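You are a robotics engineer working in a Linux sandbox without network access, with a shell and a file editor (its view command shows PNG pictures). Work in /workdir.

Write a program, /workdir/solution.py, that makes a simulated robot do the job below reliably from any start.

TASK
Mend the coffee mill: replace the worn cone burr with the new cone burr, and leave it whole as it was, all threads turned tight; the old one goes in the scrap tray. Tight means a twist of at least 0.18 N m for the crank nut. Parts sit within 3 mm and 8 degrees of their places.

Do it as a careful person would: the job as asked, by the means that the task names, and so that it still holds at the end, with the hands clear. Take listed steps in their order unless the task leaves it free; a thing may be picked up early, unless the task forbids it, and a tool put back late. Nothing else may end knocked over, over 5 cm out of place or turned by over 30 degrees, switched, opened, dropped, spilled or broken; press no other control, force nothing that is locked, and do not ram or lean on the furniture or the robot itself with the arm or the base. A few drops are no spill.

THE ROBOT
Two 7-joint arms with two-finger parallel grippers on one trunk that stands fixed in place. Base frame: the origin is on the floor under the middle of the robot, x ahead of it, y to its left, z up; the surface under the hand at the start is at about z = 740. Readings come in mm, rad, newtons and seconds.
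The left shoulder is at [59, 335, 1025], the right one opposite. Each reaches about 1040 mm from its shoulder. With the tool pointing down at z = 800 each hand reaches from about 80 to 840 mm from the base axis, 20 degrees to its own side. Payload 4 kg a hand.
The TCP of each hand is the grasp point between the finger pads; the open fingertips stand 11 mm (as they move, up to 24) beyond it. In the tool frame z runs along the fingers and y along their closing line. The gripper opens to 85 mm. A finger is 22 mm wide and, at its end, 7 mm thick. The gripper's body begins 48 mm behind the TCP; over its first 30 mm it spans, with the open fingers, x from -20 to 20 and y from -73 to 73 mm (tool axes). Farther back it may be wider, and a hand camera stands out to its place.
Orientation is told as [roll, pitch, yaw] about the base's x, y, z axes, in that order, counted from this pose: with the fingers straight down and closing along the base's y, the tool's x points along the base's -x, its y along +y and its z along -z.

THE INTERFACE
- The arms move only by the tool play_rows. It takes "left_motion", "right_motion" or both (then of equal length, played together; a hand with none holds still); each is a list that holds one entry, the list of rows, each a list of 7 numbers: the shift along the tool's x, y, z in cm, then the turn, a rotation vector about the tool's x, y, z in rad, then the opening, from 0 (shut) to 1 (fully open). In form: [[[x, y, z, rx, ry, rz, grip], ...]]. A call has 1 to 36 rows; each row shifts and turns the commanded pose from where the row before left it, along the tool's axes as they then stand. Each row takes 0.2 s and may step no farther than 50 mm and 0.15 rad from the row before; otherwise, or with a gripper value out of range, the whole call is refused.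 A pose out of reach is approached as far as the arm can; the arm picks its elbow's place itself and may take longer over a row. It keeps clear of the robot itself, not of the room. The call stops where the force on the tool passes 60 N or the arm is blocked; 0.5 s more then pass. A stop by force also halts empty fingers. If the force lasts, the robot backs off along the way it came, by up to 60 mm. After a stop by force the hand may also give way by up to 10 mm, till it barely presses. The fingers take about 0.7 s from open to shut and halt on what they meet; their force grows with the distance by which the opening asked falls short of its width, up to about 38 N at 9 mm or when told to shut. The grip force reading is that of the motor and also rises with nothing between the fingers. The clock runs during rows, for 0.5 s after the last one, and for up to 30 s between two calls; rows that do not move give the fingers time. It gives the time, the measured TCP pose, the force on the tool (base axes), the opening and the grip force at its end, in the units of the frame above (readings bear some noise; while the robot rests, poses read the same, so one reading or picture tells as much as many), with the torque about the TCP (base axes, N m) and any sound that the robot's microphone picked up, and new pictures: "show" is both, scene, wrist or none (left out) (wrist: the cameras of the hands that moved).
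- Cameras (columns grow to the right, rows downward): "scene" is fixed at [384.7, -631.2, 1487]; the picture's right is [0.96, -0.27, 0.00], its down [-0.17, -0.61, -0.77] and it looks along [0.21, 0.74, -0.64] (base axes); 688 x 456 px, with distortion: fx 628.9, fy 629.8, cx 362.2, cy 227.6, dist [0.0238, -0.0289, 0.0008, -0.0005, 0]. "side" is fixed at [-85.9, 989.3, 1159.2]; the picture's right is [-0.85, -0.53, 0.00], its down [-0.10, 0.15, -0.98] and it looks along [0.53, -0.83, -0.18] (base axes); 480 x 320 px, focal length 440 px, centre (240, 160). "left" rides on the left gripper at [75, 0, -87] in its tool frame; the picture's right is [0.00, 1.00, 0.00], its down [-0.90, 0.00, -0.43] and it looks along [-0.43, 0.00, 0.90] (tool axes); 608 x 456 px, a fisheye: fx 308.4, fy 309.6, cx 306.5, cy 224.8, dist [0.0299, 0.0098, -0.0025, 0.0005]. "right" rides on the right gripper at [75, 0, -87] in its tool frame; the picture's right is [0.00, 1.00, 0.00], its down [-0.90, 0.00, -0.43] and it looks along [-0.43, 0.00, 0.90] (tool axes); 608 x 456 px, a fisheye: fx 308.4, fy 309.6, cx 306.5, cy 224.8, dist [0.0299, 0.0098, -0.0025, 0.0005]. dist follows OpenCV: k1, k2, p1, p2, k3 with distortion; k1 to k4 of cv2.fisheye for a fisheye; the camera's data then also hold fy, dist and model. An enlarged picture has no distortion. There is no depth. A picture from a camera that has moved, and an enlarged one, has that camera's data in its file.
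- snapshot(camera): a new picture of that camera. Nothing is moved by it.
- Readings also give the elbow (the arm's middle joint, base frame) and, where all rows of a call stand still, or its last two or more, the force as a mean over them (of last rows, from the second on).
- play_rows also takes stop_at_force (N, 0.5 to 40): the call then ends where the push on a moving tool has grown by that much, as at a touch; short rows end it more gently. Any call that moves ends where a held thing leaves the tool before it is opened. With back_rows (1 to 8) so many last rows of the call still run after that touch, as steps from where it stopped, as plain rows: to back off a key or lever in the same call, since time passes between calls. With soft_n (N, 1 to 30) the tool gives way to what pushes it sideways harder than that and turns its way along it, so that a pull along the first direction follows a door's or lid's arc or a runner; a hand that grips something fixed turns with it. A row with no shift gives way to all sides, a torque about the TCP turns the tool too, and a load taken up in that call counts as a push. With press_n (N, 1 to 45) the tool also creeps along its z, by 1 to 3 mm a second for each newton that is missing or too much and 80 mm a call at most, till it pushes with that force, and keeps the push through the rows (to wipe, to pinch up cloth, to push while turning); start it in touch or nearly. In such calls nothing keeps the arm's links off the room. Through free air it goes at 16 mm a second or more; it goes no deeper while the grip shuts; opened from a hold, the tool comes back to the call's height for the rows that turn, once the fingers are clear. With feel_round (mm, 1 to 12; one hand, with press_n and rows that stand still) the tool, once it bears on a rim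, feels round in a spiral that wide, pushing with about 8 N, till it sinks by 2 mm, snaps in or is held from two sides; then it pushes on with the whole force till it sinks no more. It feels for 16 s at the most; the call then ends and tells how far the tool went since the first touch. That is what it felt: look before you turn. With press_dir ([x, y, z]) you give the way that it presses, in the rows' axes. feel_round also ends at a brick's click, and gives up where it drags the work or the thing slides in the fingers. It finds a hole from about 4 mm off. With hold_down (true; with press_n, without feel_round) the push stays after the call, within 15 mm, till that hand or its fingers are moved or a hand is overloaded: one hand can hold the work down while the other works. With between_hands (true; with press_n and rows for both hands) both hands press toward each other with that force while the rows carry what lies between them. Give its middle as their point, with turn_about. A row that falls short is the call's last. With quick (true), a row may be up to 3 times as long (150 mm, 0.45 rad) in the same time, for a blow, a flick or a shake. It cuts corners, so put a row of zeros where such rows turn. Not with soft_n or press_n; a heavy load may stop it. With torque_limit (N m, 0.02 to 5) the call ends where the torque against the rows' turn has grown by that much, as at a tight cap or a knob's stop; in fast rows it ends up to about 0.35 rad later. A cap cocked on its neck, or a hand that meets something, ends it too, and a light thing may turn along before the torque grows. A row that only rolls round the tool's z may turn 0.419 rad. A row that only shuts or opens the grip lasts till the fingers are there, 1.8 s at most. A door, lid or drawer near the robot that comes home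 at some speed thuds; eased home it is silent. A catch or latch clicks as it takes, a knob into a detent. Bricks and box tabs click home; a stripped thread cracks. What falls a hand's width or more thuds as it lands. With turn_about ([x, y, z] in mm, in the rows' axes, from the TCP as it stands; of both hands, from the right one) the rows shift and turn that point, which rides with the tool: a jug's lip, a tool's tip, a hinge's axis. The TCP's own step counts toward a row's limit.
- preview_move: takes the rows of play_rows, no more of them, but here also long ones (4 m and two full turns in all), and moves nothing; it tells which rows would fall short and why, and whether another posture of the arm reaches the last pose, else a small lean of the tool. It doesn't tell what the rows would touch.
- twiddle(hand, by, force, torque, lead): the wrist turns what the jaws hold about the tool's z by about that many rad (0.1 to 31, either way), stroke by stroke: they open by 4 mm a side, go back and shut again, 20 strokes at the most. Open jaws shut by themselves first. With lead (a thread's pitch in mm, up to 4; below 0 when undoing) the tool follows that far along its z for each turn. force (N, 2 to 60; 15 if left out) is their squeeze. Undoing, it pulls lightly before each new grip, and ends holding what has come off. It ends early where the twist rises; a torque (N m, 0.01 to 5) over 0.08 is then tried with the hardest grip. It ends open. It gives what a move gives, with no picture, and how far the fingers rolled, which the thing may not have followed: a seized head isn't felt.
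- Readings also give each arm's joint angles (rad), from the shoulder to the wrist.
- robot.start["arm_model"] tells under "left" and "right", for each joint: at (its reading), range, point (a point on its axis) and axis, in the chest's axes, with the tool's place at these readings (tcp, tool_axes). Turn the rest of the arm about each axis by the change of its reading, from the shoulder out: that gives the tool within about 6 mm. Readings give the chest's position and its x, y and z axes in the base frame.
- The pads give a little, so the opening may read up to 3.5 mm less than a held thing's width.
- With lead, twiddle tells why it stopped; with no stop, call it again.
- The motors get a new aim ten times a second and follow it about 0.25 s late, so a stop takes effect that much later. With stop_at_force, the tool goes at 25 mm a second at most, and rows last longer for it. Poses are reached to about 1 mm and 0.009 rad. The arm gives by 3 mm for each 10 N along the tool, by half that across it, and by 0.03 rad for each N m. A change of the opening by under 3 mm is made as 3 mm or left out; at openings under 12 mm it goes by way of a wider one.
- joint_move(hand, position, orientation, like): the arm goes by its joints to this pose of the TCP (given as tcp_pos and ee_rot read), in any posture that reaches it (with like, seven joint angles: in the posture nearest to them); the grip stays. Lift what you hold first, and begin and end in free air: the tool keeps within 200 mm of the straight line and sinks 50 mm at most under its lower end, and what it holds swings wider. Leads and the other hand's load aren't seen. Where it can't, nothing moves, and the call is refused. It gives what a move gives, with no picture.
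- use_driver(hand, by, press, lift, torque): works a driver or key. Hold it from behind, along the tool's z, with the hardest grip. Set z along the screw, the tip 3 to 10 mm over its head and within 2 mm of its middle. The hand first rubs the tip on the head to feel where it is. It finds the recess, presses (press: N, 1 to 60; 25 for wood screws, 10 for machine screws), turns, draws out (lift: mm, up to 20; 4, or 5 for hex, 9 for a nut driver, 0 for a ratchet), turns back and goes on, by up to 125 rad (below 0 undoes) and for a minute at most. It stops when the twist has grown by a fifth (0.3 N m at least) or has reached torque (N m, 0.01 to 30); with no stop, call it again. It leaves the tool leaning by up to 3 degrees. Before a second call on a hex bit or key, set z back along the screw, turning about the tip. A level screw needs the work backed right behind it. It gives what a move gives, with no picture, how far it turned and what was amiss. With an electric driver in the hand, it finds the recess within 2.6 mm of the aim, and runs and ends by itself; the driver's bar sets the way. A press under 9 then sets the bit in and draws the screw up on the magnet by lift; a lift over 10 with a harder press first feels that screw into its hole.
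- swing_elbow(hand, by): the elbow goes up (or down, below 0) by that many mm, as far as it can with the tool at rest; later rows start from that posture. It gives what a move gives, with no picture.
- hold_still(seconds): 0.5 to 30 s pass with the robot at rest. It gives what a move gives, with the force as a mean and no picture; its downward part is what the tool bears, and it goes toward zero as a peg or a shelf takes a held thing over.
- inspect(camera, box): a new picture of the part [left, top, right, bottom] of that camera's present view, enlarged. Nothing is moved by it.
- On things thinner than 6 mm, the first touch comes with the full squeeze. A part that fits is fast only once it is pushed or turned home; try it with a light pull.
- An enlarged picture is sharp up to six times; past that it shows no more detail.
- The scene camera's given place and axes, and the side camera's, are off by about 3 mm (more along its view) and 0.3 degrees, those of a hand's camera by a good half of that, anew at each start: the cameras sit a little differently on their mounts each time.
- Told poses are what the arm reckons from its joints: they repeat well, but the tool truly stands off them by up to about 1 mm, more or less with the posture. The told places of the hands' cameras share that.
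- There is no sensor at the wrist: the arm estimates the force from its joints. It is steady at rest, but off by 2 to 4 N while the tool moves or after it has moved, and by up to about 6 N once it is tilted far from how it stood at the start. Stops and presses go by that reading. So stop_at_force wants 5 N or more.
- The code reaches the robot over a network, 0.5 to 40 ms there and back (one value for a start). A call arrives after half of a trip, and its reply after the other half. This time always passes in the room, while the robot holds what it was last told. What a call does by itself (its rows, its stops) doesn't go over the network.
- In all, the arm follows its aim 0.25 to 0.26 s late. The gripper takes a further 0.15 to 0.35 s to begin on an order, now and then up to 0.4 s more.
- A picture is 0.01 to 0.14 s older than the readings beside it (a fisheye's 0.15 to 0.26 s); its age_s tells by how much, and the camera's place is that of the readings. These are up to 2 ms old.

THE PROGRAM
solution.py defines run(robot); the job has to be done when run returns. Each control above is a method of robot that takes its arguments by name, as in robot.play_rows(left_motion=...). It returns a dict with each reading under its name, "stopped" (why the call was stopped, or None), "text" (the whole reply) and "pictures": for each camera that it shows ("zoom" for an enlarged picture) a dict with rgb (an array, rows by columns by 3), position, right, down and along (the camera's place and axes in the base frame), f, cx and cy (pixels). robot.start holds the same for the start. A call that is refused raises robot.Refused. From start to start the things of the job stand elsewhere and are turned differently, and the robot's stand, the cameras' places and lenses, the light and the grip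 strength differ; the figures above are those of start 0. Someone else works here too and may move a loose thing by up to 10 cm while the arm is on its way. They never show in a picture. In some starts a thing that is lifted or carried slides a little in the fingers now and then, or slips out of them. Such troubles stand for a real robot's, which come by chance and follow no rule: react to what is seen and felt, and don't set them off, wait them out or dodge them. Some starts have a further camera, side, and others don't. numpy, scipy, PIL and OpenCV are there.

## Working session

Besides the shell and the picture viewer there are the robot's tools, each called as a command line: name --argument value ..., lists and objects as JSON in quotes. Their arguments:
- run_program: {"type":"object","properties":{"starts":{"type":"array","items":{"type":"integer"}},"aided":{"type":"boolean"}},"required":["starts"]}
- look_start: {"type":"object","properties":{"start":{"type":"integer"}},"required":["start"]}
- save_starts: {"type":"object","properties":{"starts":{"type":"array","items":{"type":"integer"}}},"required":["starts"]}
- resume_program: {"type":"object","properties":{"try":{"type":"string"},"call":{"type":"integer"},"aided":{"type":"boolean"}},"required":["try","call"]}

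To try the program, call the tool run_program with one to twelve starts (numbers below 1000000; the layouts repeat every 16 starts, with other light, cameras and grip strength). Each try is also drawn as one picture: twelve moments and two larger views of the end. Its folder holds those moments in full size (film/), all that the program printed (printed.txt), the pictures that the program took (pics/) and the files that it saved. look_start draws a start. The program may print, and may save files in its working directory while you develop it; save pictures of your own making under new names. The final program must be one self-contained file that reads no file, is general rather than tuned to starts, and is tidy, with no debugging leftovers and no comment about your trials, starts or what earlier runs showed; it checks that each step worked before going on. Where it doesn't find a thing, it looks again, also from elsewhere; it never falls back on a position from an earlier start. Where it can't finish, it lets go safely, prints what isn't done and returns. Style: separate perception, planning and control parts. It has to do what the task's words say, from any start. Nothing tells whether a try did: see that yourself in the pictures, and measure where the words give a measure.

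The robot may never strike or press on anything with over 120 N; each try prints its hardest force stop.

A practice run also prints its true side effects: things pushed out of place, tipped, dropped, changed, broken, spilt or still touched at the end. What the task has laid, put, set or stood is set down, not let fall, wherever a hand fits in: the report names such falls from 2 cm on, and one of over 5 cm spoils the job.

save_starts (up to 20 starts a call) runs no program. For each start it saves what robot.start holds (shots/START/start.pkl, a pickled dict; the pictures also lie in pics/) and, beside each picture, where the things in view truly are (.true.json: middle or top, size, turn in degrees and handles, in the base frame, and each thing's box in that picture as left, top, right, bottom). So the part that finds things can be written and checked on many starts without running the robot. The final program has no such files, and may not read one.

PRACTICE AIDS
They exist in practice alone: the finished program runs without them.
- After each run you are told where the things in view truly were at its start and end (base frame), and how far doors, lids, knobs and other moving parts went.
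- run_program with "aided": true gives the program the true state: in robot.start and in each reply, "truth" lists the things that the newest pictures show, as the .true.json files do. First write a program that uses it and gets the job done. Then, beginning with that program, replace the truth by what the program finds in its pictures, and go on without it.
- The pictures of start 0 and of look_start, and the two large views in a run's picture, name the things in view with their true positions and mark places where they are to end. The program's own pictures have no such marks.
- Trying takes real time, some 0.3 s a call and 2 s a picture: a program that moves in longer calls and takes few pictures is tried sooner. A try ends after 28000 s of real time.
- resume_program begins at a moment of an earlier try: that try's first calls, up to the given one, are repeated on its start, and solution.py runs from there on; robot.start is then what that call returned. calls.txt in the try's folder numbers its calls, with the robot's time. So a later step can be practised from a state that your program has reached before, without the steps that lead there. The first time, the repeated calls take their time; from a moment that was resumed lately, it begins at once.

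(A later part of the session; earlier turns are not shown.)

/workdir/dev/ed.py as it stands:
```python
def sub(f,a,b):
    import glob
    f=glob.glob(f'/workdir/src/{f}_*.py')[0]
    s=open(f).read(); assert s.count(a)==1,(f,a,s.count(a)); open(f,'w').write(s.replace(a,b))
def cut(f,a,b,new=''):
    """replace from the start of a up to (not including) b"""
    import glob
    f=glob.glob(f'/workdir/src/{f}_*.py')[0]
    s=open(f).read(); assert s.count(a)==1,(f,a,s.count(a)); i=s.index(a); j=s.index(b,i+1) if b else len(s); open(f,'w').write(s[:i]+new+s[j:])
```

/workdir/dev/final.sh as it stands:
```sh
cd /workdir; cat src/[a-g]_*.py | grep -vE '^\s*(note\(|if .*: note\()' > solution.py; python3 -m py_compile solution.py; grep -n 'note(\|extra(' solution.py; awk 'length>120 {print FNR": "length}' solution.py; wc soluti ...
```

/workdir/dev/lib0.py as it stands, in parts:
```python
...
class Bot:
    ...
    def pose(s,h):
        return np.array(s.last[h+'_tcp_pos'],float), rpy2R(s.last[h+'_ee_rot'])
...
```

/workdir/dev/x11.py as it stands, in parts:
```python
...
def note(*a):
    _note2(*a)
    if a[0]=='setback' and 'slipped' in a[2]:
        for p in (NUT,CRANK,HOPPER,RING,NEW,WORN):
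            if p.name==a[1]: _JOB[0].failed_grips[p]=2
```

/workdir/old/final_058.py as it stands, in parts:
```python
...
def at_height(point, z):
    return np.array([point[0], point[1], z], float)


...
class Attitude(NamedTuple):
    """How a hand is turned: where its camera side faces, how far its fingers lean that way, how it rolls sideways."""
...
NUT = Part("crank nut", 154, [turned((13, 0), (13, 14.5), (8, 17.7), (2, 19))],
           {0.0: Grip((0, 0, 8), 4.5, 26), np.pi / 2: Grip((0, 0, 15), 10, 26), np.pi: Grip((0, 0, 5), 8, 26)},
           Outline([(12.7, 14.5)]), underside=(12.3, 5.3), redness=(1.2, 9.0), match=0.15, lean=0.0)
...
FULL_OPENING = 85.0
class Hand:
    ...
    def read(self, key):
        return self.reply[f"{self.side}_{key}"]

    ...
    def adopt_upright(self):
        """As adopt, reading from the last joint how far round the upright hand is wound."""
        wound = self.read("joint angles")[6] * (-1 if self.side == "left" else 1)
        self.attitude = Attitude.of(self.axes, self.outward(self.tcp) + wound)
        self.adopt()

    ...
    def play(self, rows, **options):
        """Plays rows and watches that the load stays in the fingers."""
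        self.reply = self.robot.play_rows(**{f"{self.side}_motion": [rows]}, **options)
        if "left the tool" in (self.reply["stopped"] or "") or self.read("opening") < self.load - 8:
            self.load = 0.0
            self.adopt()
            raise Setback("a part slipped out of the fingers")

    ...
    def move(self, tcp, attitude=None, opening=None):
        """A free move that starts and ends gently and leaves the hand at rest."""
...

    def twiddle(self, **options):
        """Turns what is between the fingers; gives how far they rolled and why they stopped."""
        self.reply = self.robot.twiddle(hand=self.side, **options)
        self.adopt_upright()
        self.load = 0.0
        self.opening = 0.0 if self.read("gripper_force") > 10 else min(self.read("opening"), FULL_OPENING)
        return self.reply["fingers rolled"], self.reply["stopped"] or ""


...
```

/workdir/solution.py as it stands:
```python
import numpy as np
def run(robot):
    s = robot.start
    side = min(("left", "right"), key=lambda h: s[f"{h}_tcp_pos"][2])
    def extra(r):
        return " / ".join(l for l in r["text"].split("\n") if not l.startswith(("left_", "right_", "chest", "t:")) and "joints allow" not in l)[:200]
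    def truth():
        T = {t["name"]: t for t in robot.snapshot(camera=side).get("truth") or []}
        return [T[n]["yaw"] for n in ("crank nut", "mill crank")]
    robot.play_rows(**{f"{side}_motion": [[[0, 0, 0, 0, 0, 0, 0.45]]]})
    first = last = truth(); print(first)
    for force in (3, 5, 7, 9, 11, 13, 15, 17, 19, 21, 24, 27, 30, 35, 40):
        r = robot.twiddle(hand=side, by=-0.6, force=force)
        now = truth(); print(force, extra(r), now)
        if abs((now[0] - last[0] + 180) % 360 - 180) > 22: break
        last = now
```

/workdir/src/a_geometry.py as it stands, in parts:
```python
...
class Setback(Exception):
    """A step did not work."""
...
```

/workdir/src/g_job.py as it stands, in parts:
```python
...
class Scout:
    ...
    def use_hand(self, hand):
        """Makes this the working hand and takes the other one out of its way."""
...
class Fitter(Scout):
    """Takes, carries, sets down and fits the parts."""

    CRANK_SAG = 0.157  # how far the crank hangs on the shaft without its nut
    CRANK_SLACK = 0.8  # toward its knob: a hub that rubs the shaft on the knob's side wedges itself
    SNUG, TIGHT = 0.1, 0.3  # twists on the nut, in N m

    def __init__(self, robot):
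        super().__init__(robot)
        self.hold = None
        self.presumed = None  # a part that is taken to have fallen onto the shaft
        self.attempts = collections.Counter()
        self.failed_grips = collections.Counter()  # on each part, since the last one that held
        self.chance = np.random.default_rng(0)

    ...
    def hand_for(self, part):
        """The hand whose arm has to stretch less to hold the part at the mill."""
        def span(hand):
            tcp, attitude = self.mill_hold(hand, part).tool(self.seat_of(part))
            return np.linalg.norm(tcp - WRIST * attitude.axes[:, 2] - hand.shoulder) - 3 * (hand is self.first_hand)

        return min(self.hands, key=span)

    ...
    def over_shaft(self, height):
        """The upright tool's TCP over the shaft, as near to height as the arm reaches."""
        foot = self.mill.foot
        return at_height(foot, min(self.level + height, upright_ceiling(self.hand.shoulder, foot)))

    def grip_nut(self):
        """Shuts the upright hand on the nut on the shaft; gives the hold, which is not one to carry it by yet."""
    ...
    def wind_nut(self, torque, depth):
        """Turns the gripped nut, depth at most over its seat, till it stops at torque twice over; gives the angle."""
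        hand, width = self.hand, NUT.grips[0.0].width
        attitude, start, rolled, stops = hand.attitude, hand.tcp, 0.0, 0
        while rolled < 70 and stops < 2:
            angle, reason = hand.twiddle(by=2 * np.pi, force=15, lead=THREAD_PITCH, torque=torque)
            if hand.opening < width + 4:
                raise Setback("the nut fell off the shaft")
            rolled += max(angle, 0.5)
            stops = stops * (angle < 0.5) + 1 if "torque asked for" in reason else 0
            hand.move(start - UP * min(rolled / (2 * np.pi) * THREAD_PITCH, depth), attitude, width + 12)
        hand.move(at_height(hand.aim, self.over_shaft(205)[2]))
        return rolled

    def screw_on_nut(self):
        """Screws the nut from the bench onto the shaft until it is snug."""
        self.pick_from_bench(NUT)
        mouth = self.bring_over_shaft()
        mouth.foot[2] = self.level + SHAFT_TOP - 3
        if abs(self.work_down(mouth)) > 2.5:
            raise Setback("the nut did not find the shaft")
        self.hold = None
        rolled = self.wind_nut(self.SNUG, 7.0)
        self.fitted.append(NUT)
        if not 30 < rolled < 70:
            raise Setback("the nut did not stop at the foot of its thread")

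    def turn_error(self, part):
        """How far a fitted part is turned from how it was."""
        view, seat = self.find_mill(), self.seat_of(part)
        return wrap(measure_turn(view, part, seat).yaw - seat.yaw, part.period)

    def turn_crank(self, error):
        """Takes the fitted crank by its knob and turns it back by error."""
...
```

resume_program --try "runs/058_start73" --call 355 --aided true

```text
start 73: the program ran to its end; ended at 1172 s after 4 calls; force stops 0; side effects: none; picture: runs/068_start73/film.png
truly, at the start (base frame, mm): coffee mill middle [686.0, 19.0, 822.0], turned -91.0 degrees; cone burr middle [481.0, 177.0, 760.0], turned 88.0 degrees; ring burr middle [686.0, 19.0, 820.0], turned -91.0 degrees; mill hopper middle [686.0, 19.0, 855.0], turned -91.0 degrees; mill crank middle [685.0, -23.0, 903.0], turned -91.0 degrees; crank nut middle [686.0, 19.0, 903.0], turned -91.0 degrees; worn cone burr middle [686.0, 19.0, 826.0], turned -91.0 degrees; scrap tray top [554.0, 90.0, 744.0], turned 95.0 degrees; piston seal middle [531.0, -206.0, 744.0], turned -90.0 degrees; piston seal middle [531.0, -121.0, 744.0], turned -90.0 degrees; valve needle middle [611.0, 331.0, 798.0], turned -90.0 degrees; dome nut middle [341.0, 384.0, 749.0], turned -90.0 degrees; upper post middle [611.0, 378.0, 811.0], turned -90.0 degrees; tower shelf middle [421.0, 424.0, 760.0], turned -90.0 degrees; piston collar middle [621.0, -206.0, 748.0], turned -90.0 degrees; spacer ring middle [621.0, -121.0, 744.0], turned -90.0 degrees
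truly, at the end (base frame, mm): coffee mill middle [685.0, 19.0, 822.0], turned -91.0 degrees; cone burr middle [685.0, 19.0, 826.0], turned 41.0 degrees; ring burr middle [686.0, 18.0, 820.0], turned -92.0 degrees; mill hopper middle [685.0, 19.0, 855.0], turned -91.0 degrees; mill crank middle [685.0, -23.0, 903.0], turned -91.0 degrees; crank nut middle [685.0, 19.0, 903.0], turned 75.0 degrees; worn cone burr middle [553.0, 89.0, 764.0], turned -93.0 degrees; scrap tray top [554.0, 90.0, 744.0], turned 95.0 degrees; piston middle [716.0, -121.0, 804.0], turned -90.0 degrees; mill leaflet middle [892.0, 34.0, 873.0], turned -90.0 degrees; scrap tray middle [554.0, 90.0, 750.0], turned 95.0 degrees; spacer ring middle [621.0, -121.0, 744.0], turned -90.0 degrees; piston seal middle [531.0, -121.0, 744.0], turned -90.0 degrees; cylinder liner middle [716.0, -211.0, 772.0], turned -90.0 degrees; piston collar middle [621.0, -206.0, 748.0], turned -90.0 degrees; piston seal middle [531.0, -206.0, 744.0], turned -90.0 degrees
[41.0, -92.0]
3 fingers rolled: -0.593 / strokes: 3 [75.0, -91.0]
```

resume_program --try "runs/058_start68" --call 346 --aided true

```text
start 68: the program ran to its end; ended at 1121 s after 6 calls; force stops 0; side effects: none; picture: runs/069_start68/film.png
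truly, at the start (base frame, mm): coffee mill middle [658.0, -39.0, 822.0], turned -102.0 degrees; cone burr middle [467.0, -61.0, 760.0], turned -69.0 degrees; ring burr middle [658.0, -39.0, 820.0], turned -102.0 degrees; mill hopper middle [658.0, -39.0, 855.0], turned -102.0 degrees; mill crank middle [650.0, -80.0, 903.0], turned -102.0 degrees; crank nut middle [658.0, -39.0, 903.0], turned -102.0 degrees; worn cone burr middle [658.0, -39.0, 826.0], turned -102.0 degrees; scrap tray top [497.0, 48.0, 744.0], turned 1.0 degrees; scrap tray middle [497.0, 48.0, 750.0], turned 1.0 degrees; valve needle middle [611.0, 281.0, 798.0], turned -90.0 degrees; upper post middle [611.0, 328.0, 811.0], turned -90.0 degrees; dome nut middle [341.0, 334.0, 749.0], turned -90.0 degrees; tower shelf middle [421.0, 374.0, 760.0], turned -90.0 degrees; upper post middle [611.0, 374.0, 811.0], turned -90.0 degrees; tower shelf middle [511.0, 374.0, 760.0], turned -90.0 degrees; piston seal middle [531.0, -256.0, 744.0], turned -90.0 degrees
truly, at the end (base frame, mm): coffee mill middle [658.0, -39.0, 822.0], turned -102.0 degrees; cone burr middle [659.0, -39.0, 826.0], turned -60.0 degrees; ring burr middle [658.0, -39.0, 820.0], turned -2.0 degrees; mill hopper middle [658.0, -39.0, 855.0], turned -101.0 degrees; mill crank middle [650.0, -80.0, 903.0], turned -103.0 degrees; crank nut middle [658.0, -39.0, 904.0], turned 93.0 degrees; worn cone burr middle [500.0, 48.0, 764.0], turned -87.0 degrees; scrap tray top [497.0, 48.0, 744.0], turned 1.0 degrees; piston middle [716.0, -171.0, 804.0], turned -90.0 degrees; spacer ring middle [621.0, -171.0, 744.0], turned -90.0 degrees; mill leaflet middle [883.0, -18.0, 873.0], turned -86.0 degrees; scrap tray middle [497.0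, 48.0, 750.0], turned 1.0 degrees; piston seal middle [531.0, -171.0, 744.0], turned -90.0 degrees; cylinder liner middle [716.0, -261.0, 772.0], turned -90.0 degrees; piston collar middle [621.0, -256.0, 748.0], turned -90.0 degrees; piston seal middle [531.0, -256.0, 744.0], turned -90.0 degrees
[49.0, -103.0]
3 fingers rolled: -0.244 / strokes: 4 / stopped: it turns too hard, or the strokes slip, at about 0.41 N m [59.0, -103.0]
5 fingers rolled: -0.593 / strokes: 3 [93.0, -103.0]
```

```bash
cd /workdir && cp old/final_058.py solution.py && cat dev/ed.py dev/build.sh && cd dev && python3 - <<'E'
from ed import *
sub('f','''    def twiddle(self, **options):''','''    def roll(self, step, count):
        """Rolls the upright tool step by step; gives the twist that is read after each."""
        twists = []
        for _ in range(count):
            self.play([[0.0] * 5 + [step, self.opening / FULL_OPENING]])
            twists.append(self.read("wrist_torque")[2])
        self.adopt_upright()
        return twists

    def twiddle(self, **options):''')
sub('g','''    SNUG, TIGHT = 0.1, 0.3  # twists on the nut, in N m
''','''    CRANK_DRAG = 0.035  # how far the nut takes the crank along while it is made tight
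    SNUG, TIGHT, FIRM = 0.1, 0.18, 0.3  # twists on the nut, in N m
''')
sub('g','''        hand.move(at_height(hand.aim, self.over_shaft(205)[2]))
        return rolled
''','''        return rolled

    def wring_nut(self):
        """Turns the seated nut with the hardest grip till the fingers slip round it; gives the twist that it bore.

        Single readings of the twist scatter, so several are averaged and set against an idle turn of the open hand."""
        hand, passes = self.hand, []
        place, wound_back, opening = hand.aim, Attitude(hand.attitude.heading + 0.55, 0.0), hand.opening
        for grip in (opening, 0.0):
            hand.move(place, wound_back)
            hand.grip(grip)
            passes.append(hand.roll(0.06, 18))
        hand.grip(opening)
        idle, loaded = passes
        note("wring", np.convolve(loaded, np.ones(4) / 4, "valid").max() - np.mean(idle), np.mean(loaded[2:]) - np.mean(idle), list(np.subtract(loaded, np.mean(idle))))
        return np.convolve(loaded, np.ones(4) / 4, "valid").max() - np.mean(idle)

    def leave_nut(self):
        self.hand.move(at_height(self.hand.aim, self.over_shaft(205)[2]))
''')
sub('g','''        self.fitted.append(NUT)
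        if not 30''','''        self.fitted.append(NUT)
        self.leave_nut()
        if not 30''')
E
cd .. && grep -n -A16 'def turn_crank' src/g_job.py; grep -n -A16 'def tighten' src/g_job.py
```

```text
def sub(f,a,b):
    import glob
    f=glob.glob(f'/workdir/src/{f}_*.py')[0]
    s=open(f).read(); assert s.count(a)==1,(f,a,s.count(a)); open(f,'w').write(s.replace(a,b))
def cut(f,a,b,new=''):
    """replace from the start of a up to (not including) b"""
    import glob
    f=glob.glob(f'/workdir/src/{f}_*.py')[0]
    s=open(f).read(); assert s.count(a)==1,(f,a,s.count(a)); i=s.index(a); j=s.index(b,i+1) if b else len(s); open(f,'w').write(s[:i]+new+s[j:])
cd /workdir; cat src/[a-g]_*.py dev/spy.py > solution.py; python3 -m py_compile solution.py
623:    def turn_crank(self, error):
624-        """Takes the fitted crank by its knob and turns it back by error."""
625-        hand, seat = self.hand, self.seat_of(CRANK)
626-        pose = Pose(seat.foot, seat.yaw + error)
627-        hold = Hold.planned(CRANK, pose, pose.yaw - self.mill_hold(hand, CRANK).twist)
628-        self.hover(self.mill.foot, 195, pose.yaw - hold.twist, opening=hold.width + 16)
629-        self.close_on(hold, pose)
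630-        self.hold = None
631-        for yaw in np.linspace(pose.yaw, seat.yaw, 2 + int(abs(error) / 0.1))[1:]:
632-            if not hand.travel(*hold.tool(Pose(seat.foot, yaw)), np.linspace(0.25, 1, 4), stop_at_force=10.0):
633-                break
634-            note("F", hand.read("wrist_force"))
635-        hand.grip(hold.width + 16)
636-        hand.feel(at_height(hand.aim, self.level + 215))
637-
638-
639-class Job(Fitter):
707:    def tighten(self, part):
708-        """Turns the crank, which the nut has dragged along, back to where it pointed; then makes the nut tight."""
709-        self.use_hand(self.hand_for(CRANK))
710-        while self.crank_turns < 3 and abs(error := self.turn_error(CRANK)) > np.radians(1.5):
711-            self.crank_turns += 1
712-            self.turn_crank(error)
713-        self.use_hand(self.hand_for(part))
714-        self.grip_nut()
715-        if self.wind_nut(self.TIGHT, 0.0) >= 70:
716-            raise Setback("the nut did not get tight")
717-        self.nut_tight = True
718-        note("final", "crank", np.degrees(self.turn_error(CRANK)))
719-
720-    def presume_fitted(self, part):
721-        """Counts a part that fell onto the shaft as one that has to come off again."""
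722-        self.presumed = part
723-        self.fitted.append(part)
```

```bash
cd /workdir/dev && python3 - <<'E'
from ed import *
sub('g','''    def turn_crank(self, error):
        """Takes the fitted crank by its knob and turns it back by error."""
''','''    def turn_crank(self, error, aim):
        """Takes the fitted crank, which is turned by error from how it was, by its knob and turns it to aim."""
''')
sub('g','''np.linspace(pose.yaw, seat.yaw, 2 + int(abs(error) / 0.1))[1:]:''','''seat.yaw + np.linspace(error, aim, 2 + int(abs(error - aim) / 0.1))[1:]:''')
cut('g','''        while self.crank_turns < 3 and''','''        self.nut_tight = True''','''        while self.crank_turns < 3 and abs((error := self.turn_error(CRANK)) - self.CRANK_DRAG) > np.radians(1.5):
            self.crank_turns += 1
            self.turn_crank(error, self.CRANK_DRAG)
        self.crank_turns = 3
        self.use_hand(self.hand_for(part))
        self.grip_nut()
        if self.wind_nut(self.FIRM, 0.0) >= 70 or (twist := self.wring_nut()) < self.TIGHT:
            raise Setback("the nut did not get tight")
        print(f"The {part.name} bore a twist of {twist:.2f} N m.")
        self.leave_nut()
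''')
E
cd .. && cat > dev/x13.py <<'E'

def _undo(job, tag):
    hand, robot = job.hand, job.hand.robot
    job.grip_nut(); hand.grip(40)
    idle = np.mean(hand.roll(-0.01, 16)); hand.grip(0.0)
    def yaw():
        T = {t["name"]: t["yaw"] for t in robot.snapshot(camera=hand.side).get("truth") or []}
        return T["crank nut"]
    y0, out = yaw(), []
    for k in range(8):
        out.append(f"{idle - np.mean(hand.roll(-0.01, 4)):.2f}({yaw() - y0:.0f})")
    print(tag, "undo twist(nut deg):", *out)
    hand.grip(40); job.leave_nut()
_survey, _tighten = Job.survey, Job.tighten
def _s(self):
    _survey(self); self.use_hand(self.hand_for(NUT)); _undo(self, "factory")
def _t(self, part):
    _tighten(self, part); _undo(self, "mine")
Job.survey, Job.tighten = _s, _t
E
cat src/[a-g]_*.py dev/spy.py dev/x13.py > solution.py && python3 -m py_compile solution.py
```

```text
(no output)
```

run_program --starts '[29,19,62,2]' --aided true

```text
start 29: the program ran to its end; ended at 1249 s after 570 calls; force stops 0; side effects: none; picture: runs/070_start29/film.png
truly, at the start (base frame, mm): coffee mill middle [671.0, 53.0, 822.0], turned -99.0 degrees; cone burr middle [517.0, -96.0, 760.0], turned 55.0 degrees; ring burr middle [671.0, 53.0, 820.0], turned -99.0 degrees; mill hopper middle [671.0, 53.0, 855.0], turned -99.0 degrees; mill crank middle [664.0, 12.0, 903.0], turned -99.0 degrees; crank nut middle [671.0, 53.0, 903.0], turned -99.0 degrees; worn cone burr middle [671.0, 53.0, 826.0], turned -99.0 degrees; scrap tray top [484.0, -2.0, 744.0], turned -83.0 degrees; piston seal middle [531.0, -221.0, 744.0], turned -90.0 degrees; valve needle middle [611.0, 231.0, 798.0], turned -90.0 degrees; tower shelf middle [421.0, 324.0, 760.0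], turned -90.0 degrees; scrap tray middle [484.0, -2.0, 750.0], turned -83.0 degrees; upper post middle [611.0, 278.0, 811.0], turned -90.0 degrees; piston seal middle [531.0, -306.0, 744.0], turned -90.0 degrees; dome nut middle [341.0, 284.0, 749.0], turned -90.0 degrees; upper post middle [611.0, 324.0, 811.0], turned -90.0 degrees
truly, at the end (base frame, mm): coffee mill middle [671.0, 53.0, 822.0], turned -99.0 degrees; cone burr middle [672.0, 53.0, 826.0], turned 75.0 degrees; ring burr middle [671.0, 54.0, 820.0], turned -86.0 degrees; mill hopper middle [672.0, 53.0, 855.0], turned -99.0 degrees; mill crank middle [666.0, 12.0, 903.0], turned -98.0 degrees; crank nut middle [671.0, 53.0, 903.0], turned -104.0 degrees; worn cone burr middle [486.0, 0.0, 764.0], turned -108.0 degrees; scrap tray top [484.0, -2.0, 744.0], turned -83.0 degrees; scrap tray middle [484.0, -2.0, 750.0], turned -83.0 degrees; valve needle middle [611.0, 231.0, 798.0], turned -90.0 degrees; piston seal middle [531.0, -221.0, 744.0], turned -90.0 degrees; spare group head middle [606.0, -486.0, 819.0], turned -90.0 degrees; upper post middle [611.0, 278.0, 811.0], turned -90.0 degrees; spacer ring middle [621.0, -221.0, 744.0], turned -90.0 degrees; piston middle [716.0, -221.0, 804.0], turned -90.0 degrees; upper post middle [611.0, 324.0, 811.0], turned -90.0 degrees
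factory undo twist(nut deg): 0.12(2) 0.12(4) 0.07(6) 0.05(9) 0.04(11) 0.06(13) 0.02(16) 0.07(18)
Setback with the ring burr: a part slipped out of the fingers.
Setback with the crank: the crank has shifted in the fingers.
The crank nut bore a twist of 0.33 N m.
mine undo twist(nut deg): 0.26(0) 0.22(1) 0.14(1) 0.21(2) 0.18(2) 0.08(2) 0.13(2) 0.22(3)
The mill is mended.

start 19: the program ran to its end; ended at 1212 s after 520 calls; force stops 0; side effects: none; picture: runs/070_start19/film.png
truly, at the start (base frame, mm): coffee mill middle [674.0, 25.0, 822.0], turned -48.0 degrees; cone burr middle [606.0, 173.0, 760.0], turned 102.0 degrees; ring burr middle [674.0, 25.0, 820.0], turned -48.0 degrees; mill hopper middle [674.0, 25.0, 855.0], turned -48.0 degrees; mill crank middle [702.0, -6.0, 903.0], turned -48.0 degrees; crank nut middle [674.0, 25.0, 903.0], turned -48.0 degrees; worn cone burr middle [674.0, 25.0, 826.0], turned -48.0 degrees; scrap tray top [441.0, 35.0, 744.0], turned -90.0 degrees; valve needle middle [611.0, 331.0, 798.0], turned -90.0 degrees; scrap tray middle [441.0, 35.0, 750.0], turned -90.0 degrees; upper post middle [611.0, 378.0, 811.0], turned -90.0 degrees; dome nut middle [341.0, 384.0, 749.0], turned -90.0 degrees; tower shelf middle [421.0, 424.0, 760.0], turned -90.0 degrees; tower shelf middle [511.0, 424.0, 760.0], turned -90.0 degrees; upper post middle [611.0, 424.0, 811.0], turned -90.0 degrees; shelf rest middle [466.0, 424.0, 747.0], turned -90.0 degrees
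truly, at the end (base frame, mm): coffee mill middle [674.0, 25.0, 822.0], turned -48.0 degrees; cone burr middle [674.0, 24.0, 826.0], turned 84.0 degrees; ring burr middle [674.0, 24.0, 820.0], turned -54.0 degrees; mill hopper middle [674.0, 24.0, 855.0], turned -47.0 degrees; mill crank middle [704.0, -4.0, 903.0], turned -44.0 degrees; crank nut middle [674.0, 25.0, 903.0], turned -48.0 degrees; worn cone burr middle [442.0, 34.0, 764.0], turned -37.0 degrees; scrap tray top [441.0, 35.0, 744.0], turned -90.0 degrees; scrap tray middle [441.0, 35.0, 750.0], turned -90.0 degrees; piston seal middle [531.0, -121.0, 744.0], turned -90.0 degrees; spacer ring middle [621.0, -121.0, 744.0], turned -90.0 degrees; piston seal middle [531.0, -206.0, 744.0], turned -90.0 degrees; piston middle [716.0, -121.0, 804.0], turned -90.0 degrees; piston collar middle [621.0, -206.0, 748.0], turned -90.0 degrees; spare group head middle [606.0, -386.0, 819.0], turned -90.0 degrees; cylinder liner middle [716.0, -211.0, 772.0], turned -90.0 degrees
factory undo twist(nut deg): 0.08(3) 0.04(5) -0.02(7) -0.06(10) -0.07(12) -0.05(14) -0.07(16) -0.07(19)
The crank nut bore a twist of 0.45 N m.
mine undo twist(nut deg): 0.01(1) 0.09(1) 0.22(1) 0.31(2) 0.37(3) 0.35(6) 0.30(8) 0.22(10)
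The mill is mended.

start 62: the program ran to its end; ended at 1178 s after 515 calls; force stops 0; side effects: none; picture: runs/070_start62/film.png
truly, at the start (base frame, mm): coffee mill middle [660.0, -12.0, 822.0], turned -88.0 degrees; cone burr middle [620.0, 139.0, 760.0], turned -170.0 degrees; ring burr middle [660.0, -12.0, 820.0], turned -88.0 degrees; mill hopper middle [660.0, -12.0, 855.0], turned -88.0 degrees; mill crank middle [662.0, -54.0, 903.0], turned -88.0 degrees; crank nut middle [660.0, -12.0, 903.0], turned -88.0 degrees; worn cone burr middle [660.0, -12.0, 826.0], turned -88.0 degrees; scrap tray top [502.0, -5.0, 744.0], turned -40.0 degrees; valve needle middle [611.0, 281.0, 798.0], turned -90.0 degrees; piston seal middle [531.0, -256.0, 744.0], turned -90.0 degrees; piston seal middle [531.0, -171.0, 744.0], turned -90.0 degrees; upper post middle [611.0, 328.0, 811.0], turned -90.0 degrees; scrap tray middle [502.0, -5.0, 750.0], turned -40.0 degrees; upper post middle [611.0, 374.0, 811.0], turned -90.0 degrees; tower shelf middle [421.0, 374.0, 760.0], turned -90.0 degrees; dome nut middle [341.0, 334.0, 749.0], turned -90.0 degrees
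truly, at the end (base frame, mm): coffee mill middle [660.0, -12.0, 822.0], turned -88.0 degrees; cone burr middle [661.0, -12.0, 826.0], turned -175.0 degrees; ring burr middle [660.0, -12.0, 820.0], turned -92.0 degrees; mill hopper middle [661.0, -12.0, 855.0], turned -86.0 degrees; mill crank middle [664.0, -53.0, 903.0], turned -86.0 degrees; crank nut middle [660.0, -12.0, 903.0], turned -108.0 degrees; worn cone burr middle [504.0, -3.0, 764.0], turned -78.0 degrees; scrap tray top [502.0, -5.0, 744.0], turned -40.0 degrees; scrap tray middle [502.0, -5.0, 750.0], turned -40.0 degrees; piston seal middle [531.0, -171.0, 744.0], turned -90.0 degrees; lower post middle [611.0, 466.0, 818.0], turned -90.0 degrees; lower post middle [611.0, 420.0, 818.0], turned -90.0 degrees; spacer ring middle [621.0, -171.0, 744.0], turned -90.0 degrees; tower shelf middle [421.0, 374.0, 760.0], turned -90.0 degrees; dome nut middle [341.0, 414.0, 749.0], turned -90.0 degrees; upper post middle [611.0, 374.0, 811.0], turned -90.0 degrees
factory undo twist(nut deg): 0.18(2) 0.15(4) 0.16(6) 0.15(9) 0.14(11) 0.16(13) 0.15(16) 0.17(18)
The crank nut bore a twist of 0.22 N m.
mine undo twist(nut deg): 0.28(1) 0.31(2) 0.25(2) 0.21(3) 0.21(3) 0.14(4) 0.10(4) 0.15(4)
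The mill is mended.

start 2: the program ran to its end; ended at 1245 s after 526 calls; force stops 0; side effects: none; picture: runs/070_start2/film.png
truly, at the start (base frame, mm): coffee mill middle [641.0, 39.0, 822.0], turned -69.0 degrees; cone burr middle [500.0, -150.0, 760.0], turned 129.0 degrees; ring burr middle [641.0, 39.0, 820.0], turned -69.0 degrees; mill hopper middle [641.0, 39.0, 855.0], turned -69.0 degrees; mill crank middle [656.0, 0.0, 903.0], turned -69.0 degrees; crank nut middle [641.0, 39.0, 903.0], turned -69.0 degrees; worn cone burr middle [641.0, 39.0, 826.0], turned -69.0 degrees; scrap tray top [485.0, -6.0, 744.0], turned 98.0 degrees; valve needle middle [611.0, 231.0, 798.0], turned -90.0 degrees; piston seal middle [531.0, -221.0, 744.0], turned -90.0 degrees; upper post middle [611.0, 278.0, 811.0], turned -90.0 degrees; tower shelf middle [421.0, 324.0, 760.0], turned -90.0 degrees; dome nut middle [341.0, 284.0, 749.0], turned -90.0 degrees; scrap tray middle [485.0, -6.0, 750.0], turned 98.0 degrees; piston seal middle [531.0, -306.0, 744.0], turned -90.0 degrees; upper post middle [611.0, 324.0, 811.0], turned -90.0 degrees
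truly, at the end (base frame, mm): coffee mill middle [641.0, 39.0, 822.0], turned -69.0 degrees; cone burr middle [641.0, 39.0, 826.0], turned 149.0 degrees; ring burr middle [641.0, 40.0, 820.0], turned -73.0 degrees; mill hopper middle [641.0, 39.0, 855.0], turned -69.0 degrees; mill crank middle [657.0, 1.0, 903.0], turned -67.0 degrees; crank nut middle [641.0, 39.0, 903.0], turned -77.0 degrees; worn cone burr middle [488.0, -4.0, 764.0], turned -80.0 degrees; scrap tray top [485.0, -6.0, 744.0], turned 98.0 degrees; scrap tray middle [485.0, -6.0, 750.0], turned 98.0 degrees; valve needle middle [611.0, 231.0, 798.0], turned -90.0 degrees; piston seal middle [531.0, -221.0, 744.0], turned -90.0 degrees; spare group head middle [606.0, -486.0, 819.0], turned -90.0 degrees; upper post middle [611.0, 278.0, 811.0], turned -90.0 degrees; spacer ring middle [621.0, -221.0, 744.0], turned -90.0 degrees; piston middle [716.0, -221.0, 804.0], turned -90.0 degrees; upper post middle [611.0, 324.0, 811.0], turned -90.0 degrees
factory undo twist(nut deg): 0.11(2) 0.08(4) 0.13(7) 0.06(9) 0.05(11) -0.04(14) -0.04(16) -0.08(18)
The crank nut bore a twist of 0.54 N m.
mine undo twist(nut deg): 0.23(0) 0.12(0) 0.07(1) 0.04(1) 0.21(1) 0.31(2) 0.44(3) 0.45(4)
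The mill is mended.
```

```bash
cd /workdir && for d in $(ls -d runs/070_*); do echo == $d; grep -h 'wring\|final\|setback\|text' $d/log.txt | cut -c1-230; done
```

```text
== runs/070_start19
273 656s text feel_round the left tool went since the first touch: [-1.2, 0.4, -5.2] / stopped in row 3 (left hand): it sank and bears again, or is held from two sides; the co 
438 1140s wring 0.45 0.33 [0.01 0.28 0.38 0.47 0.47 0.47 0.35 0.23 0.28 0.26 0.13 0.07 0.18 0.41 0.59 0.40 0.32 0.28] 
443 1148s final crank 1.62  <T 703 -5 z884 y-47 t0>
== runs/070_start2
279 676s text feel_round the left tool went since the first touch: [-0.5, 0.5, -2.9] / stopped in row 3 (left hand): it sank and bears again, or is held from two sides; the co 
444 1170s wring 0.54 0.39 [0.20 0.39 0.62 0.60 0.52 0.34 0.34 0.37 0.30 0.12 0.12 0.32 0.51 0.44 0.54 0.40 0.34 0.28] 
449 1177s final crank 0.52  <T 656 1 z884 y-69 t0>
== runs/070_start29
259 605s text stopped in row 5 (left hand): the held thing left the tool; the commanded pose is now the measured one 
259 605s setback ring burr a part slipped out of the fingers  <T 350 -75 z740 y-136 t0>
298 674s text feel_round the left tool went since the first touch: [-0.8, 0.8, -5.3] / stopped in row 3 (left hand): it sank and bears again, or is held from two sides; the co 
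339 746s setback crank the crank has shifted in the fingers  <T 638 11 z895 y-98 t17>
488 1176s wring 0.33 0.24 [0.08 0.31 0.48 0.25 0.29 0.22 0.33 0.09 0.22 0.10 0.13 0.27 0.42 0.31 0.26 0.22 0.17 0.18] 
493 1182s final crank 0.37  <T 665 12 z884 y-99 t0>
== runs/070_start62
273 650s text feel_round the right tool went since the first touch: [-1.3, -0.8, -5.3] / stopped in row 3 (right hand): it sank and bears again, or is held from two sides; the 
433 1104s wring 0.22 0.16 [0.20 0.19 0.25 0.19 0.18 0.22 0.21 0.26 0.17 -0.01 0.12 0.21 0.28 0.18 0.04 0.10 0.11 -0.01] 
438 1111s final crank 1.15  <T 663 -53 z884 y-87 t0>
```

```bash
cd /workdir/dev && python3 - <<'E'
from ed import *
sub('g','''        self.crank_turns = 3
        self.use_hand(self.hand_for(part))''','''        self.use_hand(self.hand_for(part))''')
sub('g','CRANK_DRAG = 0.035','CRANK_DRAG = 0.026')
E
cd .. && cat > dev/x12.py <<'E'
import numpy as np
def run(robot):
    s = robot.start
    side = min(("left", "right"), key=lambda h: s[f"{h}_tcp_pos"][2])
    def extra(r):
        return " / ".join(l for l in r["text"].split("\n") if not l.startswith(("left_", "right_", "chest", "t:")) and "joints allow" not in l)[:200]
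    def play(rz, n=1, g=0.0):
        r = robot.play_rows(**{f"{side}_motion": [[[0, 0, 0, 0, 0, rz, g]] * n]})
        if extra(r): print("   ", extra(r))
        return r[f"{side}_wrist_torque"][2]
    def truth():
        T = {t["name"]: t for t in robot.snapshot(camera=side).get("truth") or []}
        return [T[n]["yaw"] for n in ("crank nut", "mill crank", "coffee mill")]
    g = 0.46
    print(truth())
    for step, n in [(0.06, 1), (0.06, 1), (0.03, 2), (0.1, 3), (0.4, 1), (0.06, 1), (0.06, 1), (0.06, 1)]:
        play(-0.27, 4, g); play(0.0)
        v = [play(step, n) for _ in range(round(1.08 / step / n))]
        play(0.0, 1, g); print(step, n, round(max(v), 2), round(np.mean(v), 2), truth())
E
cp dev/x12.py solution.py
```

```text
(no output)
```

resume_program --try "runs/070_start2" --call 444 --aided true

```text
start 2: the program ran to its end; ended at 1294 s after 148 calls; force stops 0; side effects: none; picture: runs/071_start2/film.png
truly, at the start (base frame, mm): coffee mill middle [641.0, 39.0, 822.0], turned -69.0 degrees; cone burr middle [500.0, -150.0, 760.0], turned 129.0 degrees; ring burr middle [641.0, 39.0, 820.0], turned -69.0 degrees; mill hopper middle [641.0, 39.0, 855.0], turned -69.0 degrees; mill crank middle [656.0, 0.0, 903.0], turned -69.0 degrees; crank nut middle [641.0, 39.0, 903.0], turned -69.0 degrees; worn cone burr middle [641.0, 39.0, 826.0], turned -69.0 degrees; scrap tray top [485.0, -6.0, 744.0], turned 98.0 degrees; valve needle middle [611.0, 231.0, 798.0], turned -90.0 degrees; piston seal middle [531.0, -221.0, 744.0], turned -90.0 degrees; upper post middle [611.0, 278.0, 811.0], turned -90.0 degrees; tower shelf middle [421.0, 324.0, 760.0], turned -90.0 degrees; dome nut middle [341.0, 284.0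, 749.0], turned -90.0 degrees; scrap tray middle [485.0, -6.0, 750.0], turned 98.0 degrees; piston seal middle [531.0, -306.0, 744.0], turned -90.0 degrees; upper post middle [611.0, 324.0, 811.0], turned -90.0 degrees
truly, at the end (base frame, mm): coffee mill middle [641.0, 39.0, 822.0], turned -69.0 degrees; cone burr middle [641.0, 39.0, 826.0], turned 148.0 degrees; ring burr middle [641.0, 40.0, 820.0], turned -74.0 degrees; mill hopper middle [641.0, 39.0, 855.0], turned -71.0 degrees; mill crank middle [652.0, -1.0, 903.0], turned -74.0 degrees; crank nut middle [641.0, 39.0, 903.0], turned -96.0 degrees; worn cone burr middle [488.0, -4.0, 764.0], turned -80.0 degrees; scrap tray top [485.0, -6.0, 744.0], turned 98.0 degrees; valve needle middle [611.0, 231.0, 798.0], turned -90.0 degrees; scrap tray middle [485.0, -6.0, 750.0], turned 98.0 degrees; upper post middle [611.0, 278.0, 811.0], turned -90.0 degrees; mill leaflet middle [876.0, -72.0, 873.0], turned -86.0 degrees; piston middle [716.0, -221.0, 804.0], turned -90.0 degrees; upper post middle [611.0, 324.0, 811.0], turned -90.0 degrees; peg board middle [611.0, 324.0, 757.0], turned -90.0 degrees; spacer ring middle [621.0, -221.0, 744.0], turned -90.0 degrees
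[-82.0, -69.0, -69.0]
0.06 1 0.59 0.33 [-85.0, -70.0, -69.0]
0.06 1 0.58 0.35 [-87.0, -71.0, -69.0]
0.03 2 0.59 0.33 [-90.0, -72.0, -69.0]
0.1 3 0.39 0.22 [-91.0, -72.0, -69.0]
0.4 1 0.59 0.34 [-91.0, -72.0, -69.0]
0.06 1 0.5 0.29 [-93.0, -73.0, -69.0]
0.06 1 0.69 0.32 [-94.0, -74.0, -69.0]
0.06 1 0.51 0.32 [-96.0, -74.0, -69.0]
```

resume_program --try "runs/070_start19" --call 438 --aided true

```text
start 19: the program ran to its end; ended at 1266 s after 148 calls; force stops 0; side effects: none; picture: runs/072_start19/film.png
truly, at the start (base frame, mm): coffee mill middle [674.0, 25.0, 822.0], turned -48.0 degrees; cone burr middle [606.0, 173.0, 760.0], turned 102.0 degrees; ring burr middle [674.0, 25.0, 820.0], turned -48.0 degrees; mill hopper middle [674.0, 25.0, 855.0], turned -48.0 degrees; mill crank middle [702.0, -6.0, 903.0], turned -48.0 degrees; crank nut middle [674.0, 25.0, 903.0], turned -48.0 degrees; worn cone burr middle [674.0, 25.0, 826.0], turned -48.0 degrees; scrap tray top [441.0, 35.0, 744.0], turned -90.0 degrees; valve needle middle [611.0, 331.0, 798.0], turned -90.0 degrees; scrap tray middle [441.0, 35.0, 750.0], turned -90.0 degrees; upper post middle [611.0, 378.0, 811.0], turned -90.0 degrees; dome nut middle [341.0, 384.0, 749.0], turned -90.0 degrees; tower shelf middle [421.0, 424.0, 760.0], turned -90.0 degrees; tower shelf middle [511.0, 424.0, 760.0], turned -90.0 degrees; upper post middle [611.0, 424.0, 811.0], turned -90.0 degrees; shelf rest middle [466.0, 424.0, 747.0], turned -90.0 degrees
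truly, at the end (base frame, mm): coffee mill middle [674.0, 25.0, 822.0], turned -48.0 degrees; cone burr middle [674.0, 24.0, 826.0], turned 83.0 degrees; ring burr middle [674.0, 24.0, 820.0], turned -55.0 degrees; mill hopper middle [674.0, 24.0, 855.0], turned -50.0 degrees; mill crank middle [700.0, -8.0, 903.0], turned -51.0 degrees; crank nut middle [674.0, 25.0, 903.0], turned -70.0 degrees; worn cone burr middle [442.0, 34.0, 764.0], turned -37.0 degrees; scrap tray top [441.0, 35.0, 744.0], turned -90.0 degrees; piston middle [716.0, -121.0, 804.0], turned -90.0 degrees; mill leaflet middle [890.0, 26.0, 873.0], turned -89.0 degrees; spacer ring middle [621.0, -121.0, 744.0], turned -90.0 degrees; piston seal middle [531.0, -121.0, 744.0], turned -90.0 degrees; cylinder liner middle [716.0, -211.0, 772.0], turned -90.0 degrees; scrap tray middle [441.0, 35.0, 750.0], turned -90.0 degrees; piston collar middle [621.0, -206.0, 748.0], turned -90.0 degrees; piston seal middle [531.0, -206.0, 744.0], turned -90.0 degrees
[-58.0, -47.0, -48.0]
0.06 1 0.6 0.38 [-60.0, -47.0, -48.0]
0.06 1 0.59 0.4 [-62.0, -48.0, -48.0]
0.03 2 0.84 0.38 [-64.0, -49.0, -48.0]
0.1 3 0.46 0.31 [-65.0, -50.0, -48.0]
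0.4 1 0.72 0.35 [-65.0, -50.0, -48.0]
0.06 1 0.63 0.39 [-67.0, -50.0, -48.0]
0.06 1 0.78 0.42 [-68.0, -51.0, -48.0]
0.06 1 0.67 0.44 [-70.0, -51.0, -48.0]
```

```bash
cd /workdir && sh dev/final.sh && cp -r src old/src_073 && cp solution.py old/final_073.py && diff old/final_058.py solution.py; awk '/^$/{c++; if(c>2) print FNR": triple blank"; next}{c=0}' solution.py
```

```text
 1775  9887 86262 solution.py
864a865,873
>     def roll(self, step, count):
>         """Rolls the upright tool step by step; gives the twist that is read after each."""
>         twists = []
>         for _ in range(count):
>             self.play([[0.0] * 5 + [step, self.opening / FULL_OPENING]])
>             twists.append(self.read("wrist_torque")[2])
>         self.adopt_upright()
>         return twists
> 
1173c1182,1183
<     SNUG, TIGHT = 0.1, 0.3  # twists on the nut, in N m
---
>     CRANK_DRAG = 0.026  # how far the nut takes the crank along while it is made tight
>     SNUG, TIGHT, FIRM = 0.1, 0.18, 0.3  # twists on the nut, in N m
1507d1516
<         hand.move(at_height(hand.aim, self.over_shaft(205)[2]))
1509a1519,1535
>     def wring_nut(self):
>         """Turns the seated nut with the hardest grip till the fingers slip round it; gives the twist that it bore.
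> 
>         Single readings of the twist scatter, so several are averaged and set against an idle turn of the open hand."""
>         hand, passes = self.hand, []
>         place, wound_back, opening = hand.aim, Attitude(hand.attitude.heading + 0.55, 0.0), hand.opening
>         for grip in (opening, 0.0):
>             hand.move(place, wound_back)
>             hand.grip(grip)
>             passes.append(hand.roll(0.06, 18))
>         hand.grip(opening)
>         idle, loaded = passes
>         return np.convolve(loaded, np.ones(4) / 4, "valid").max() - np.mean(idle)
> 
>     def leave_nut(self):
>         self.hand.move(at_height(self.hand.aim, self.over_shaft(205)[2]))
> 
1519a1546
>         self.leave_nut()
1528,1529c1555,1556
<     def turn_crank(self, error):
<         """Takes the fitted crank by its knob and turns it back by error."""
---
>     def turn_crank(self, error, aim):
>         """Takes the fitted crank, which is turned by error from how it was, by its knob and turns it to aim."""
1536c1563
<         for yaw in np.linspace(pose.yaw, seat.yaw, 2 + int(abs(error) / 0.1))[1:]:
---
>         for yaw in seat.yaw + np.linspace(error, aim, 2 + int(abs(error - aim) / 0.1))[1:]:
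1614c1641
<         while self.crank_turns < 3 and abs(error := self.turn_error(CRANK)) > np.radians(1.5):
---
>         while self.crank_turns < 3 and abs((error := self.turn_error(CRANK)) - self.CRANK_DRAG) > np.radians(1.5):
1616c1643
<             self.turn_crank(error)
---
>             self.turn_crank(error, self.CRANK_DRAG)
1619c1646
<         if self.wind_nut(self.TIGHT, 0.0) >= 70:
---
>         if self.wind_nut(self.FIRM, 0.0) >= 70 or (twist := self.wring_nut()) < self.TIGHT:
1620a1648,1649
>         print(f"The {part.name} bore a twist of {twist:.2f} N m.")
>         self.leave_nut()
```

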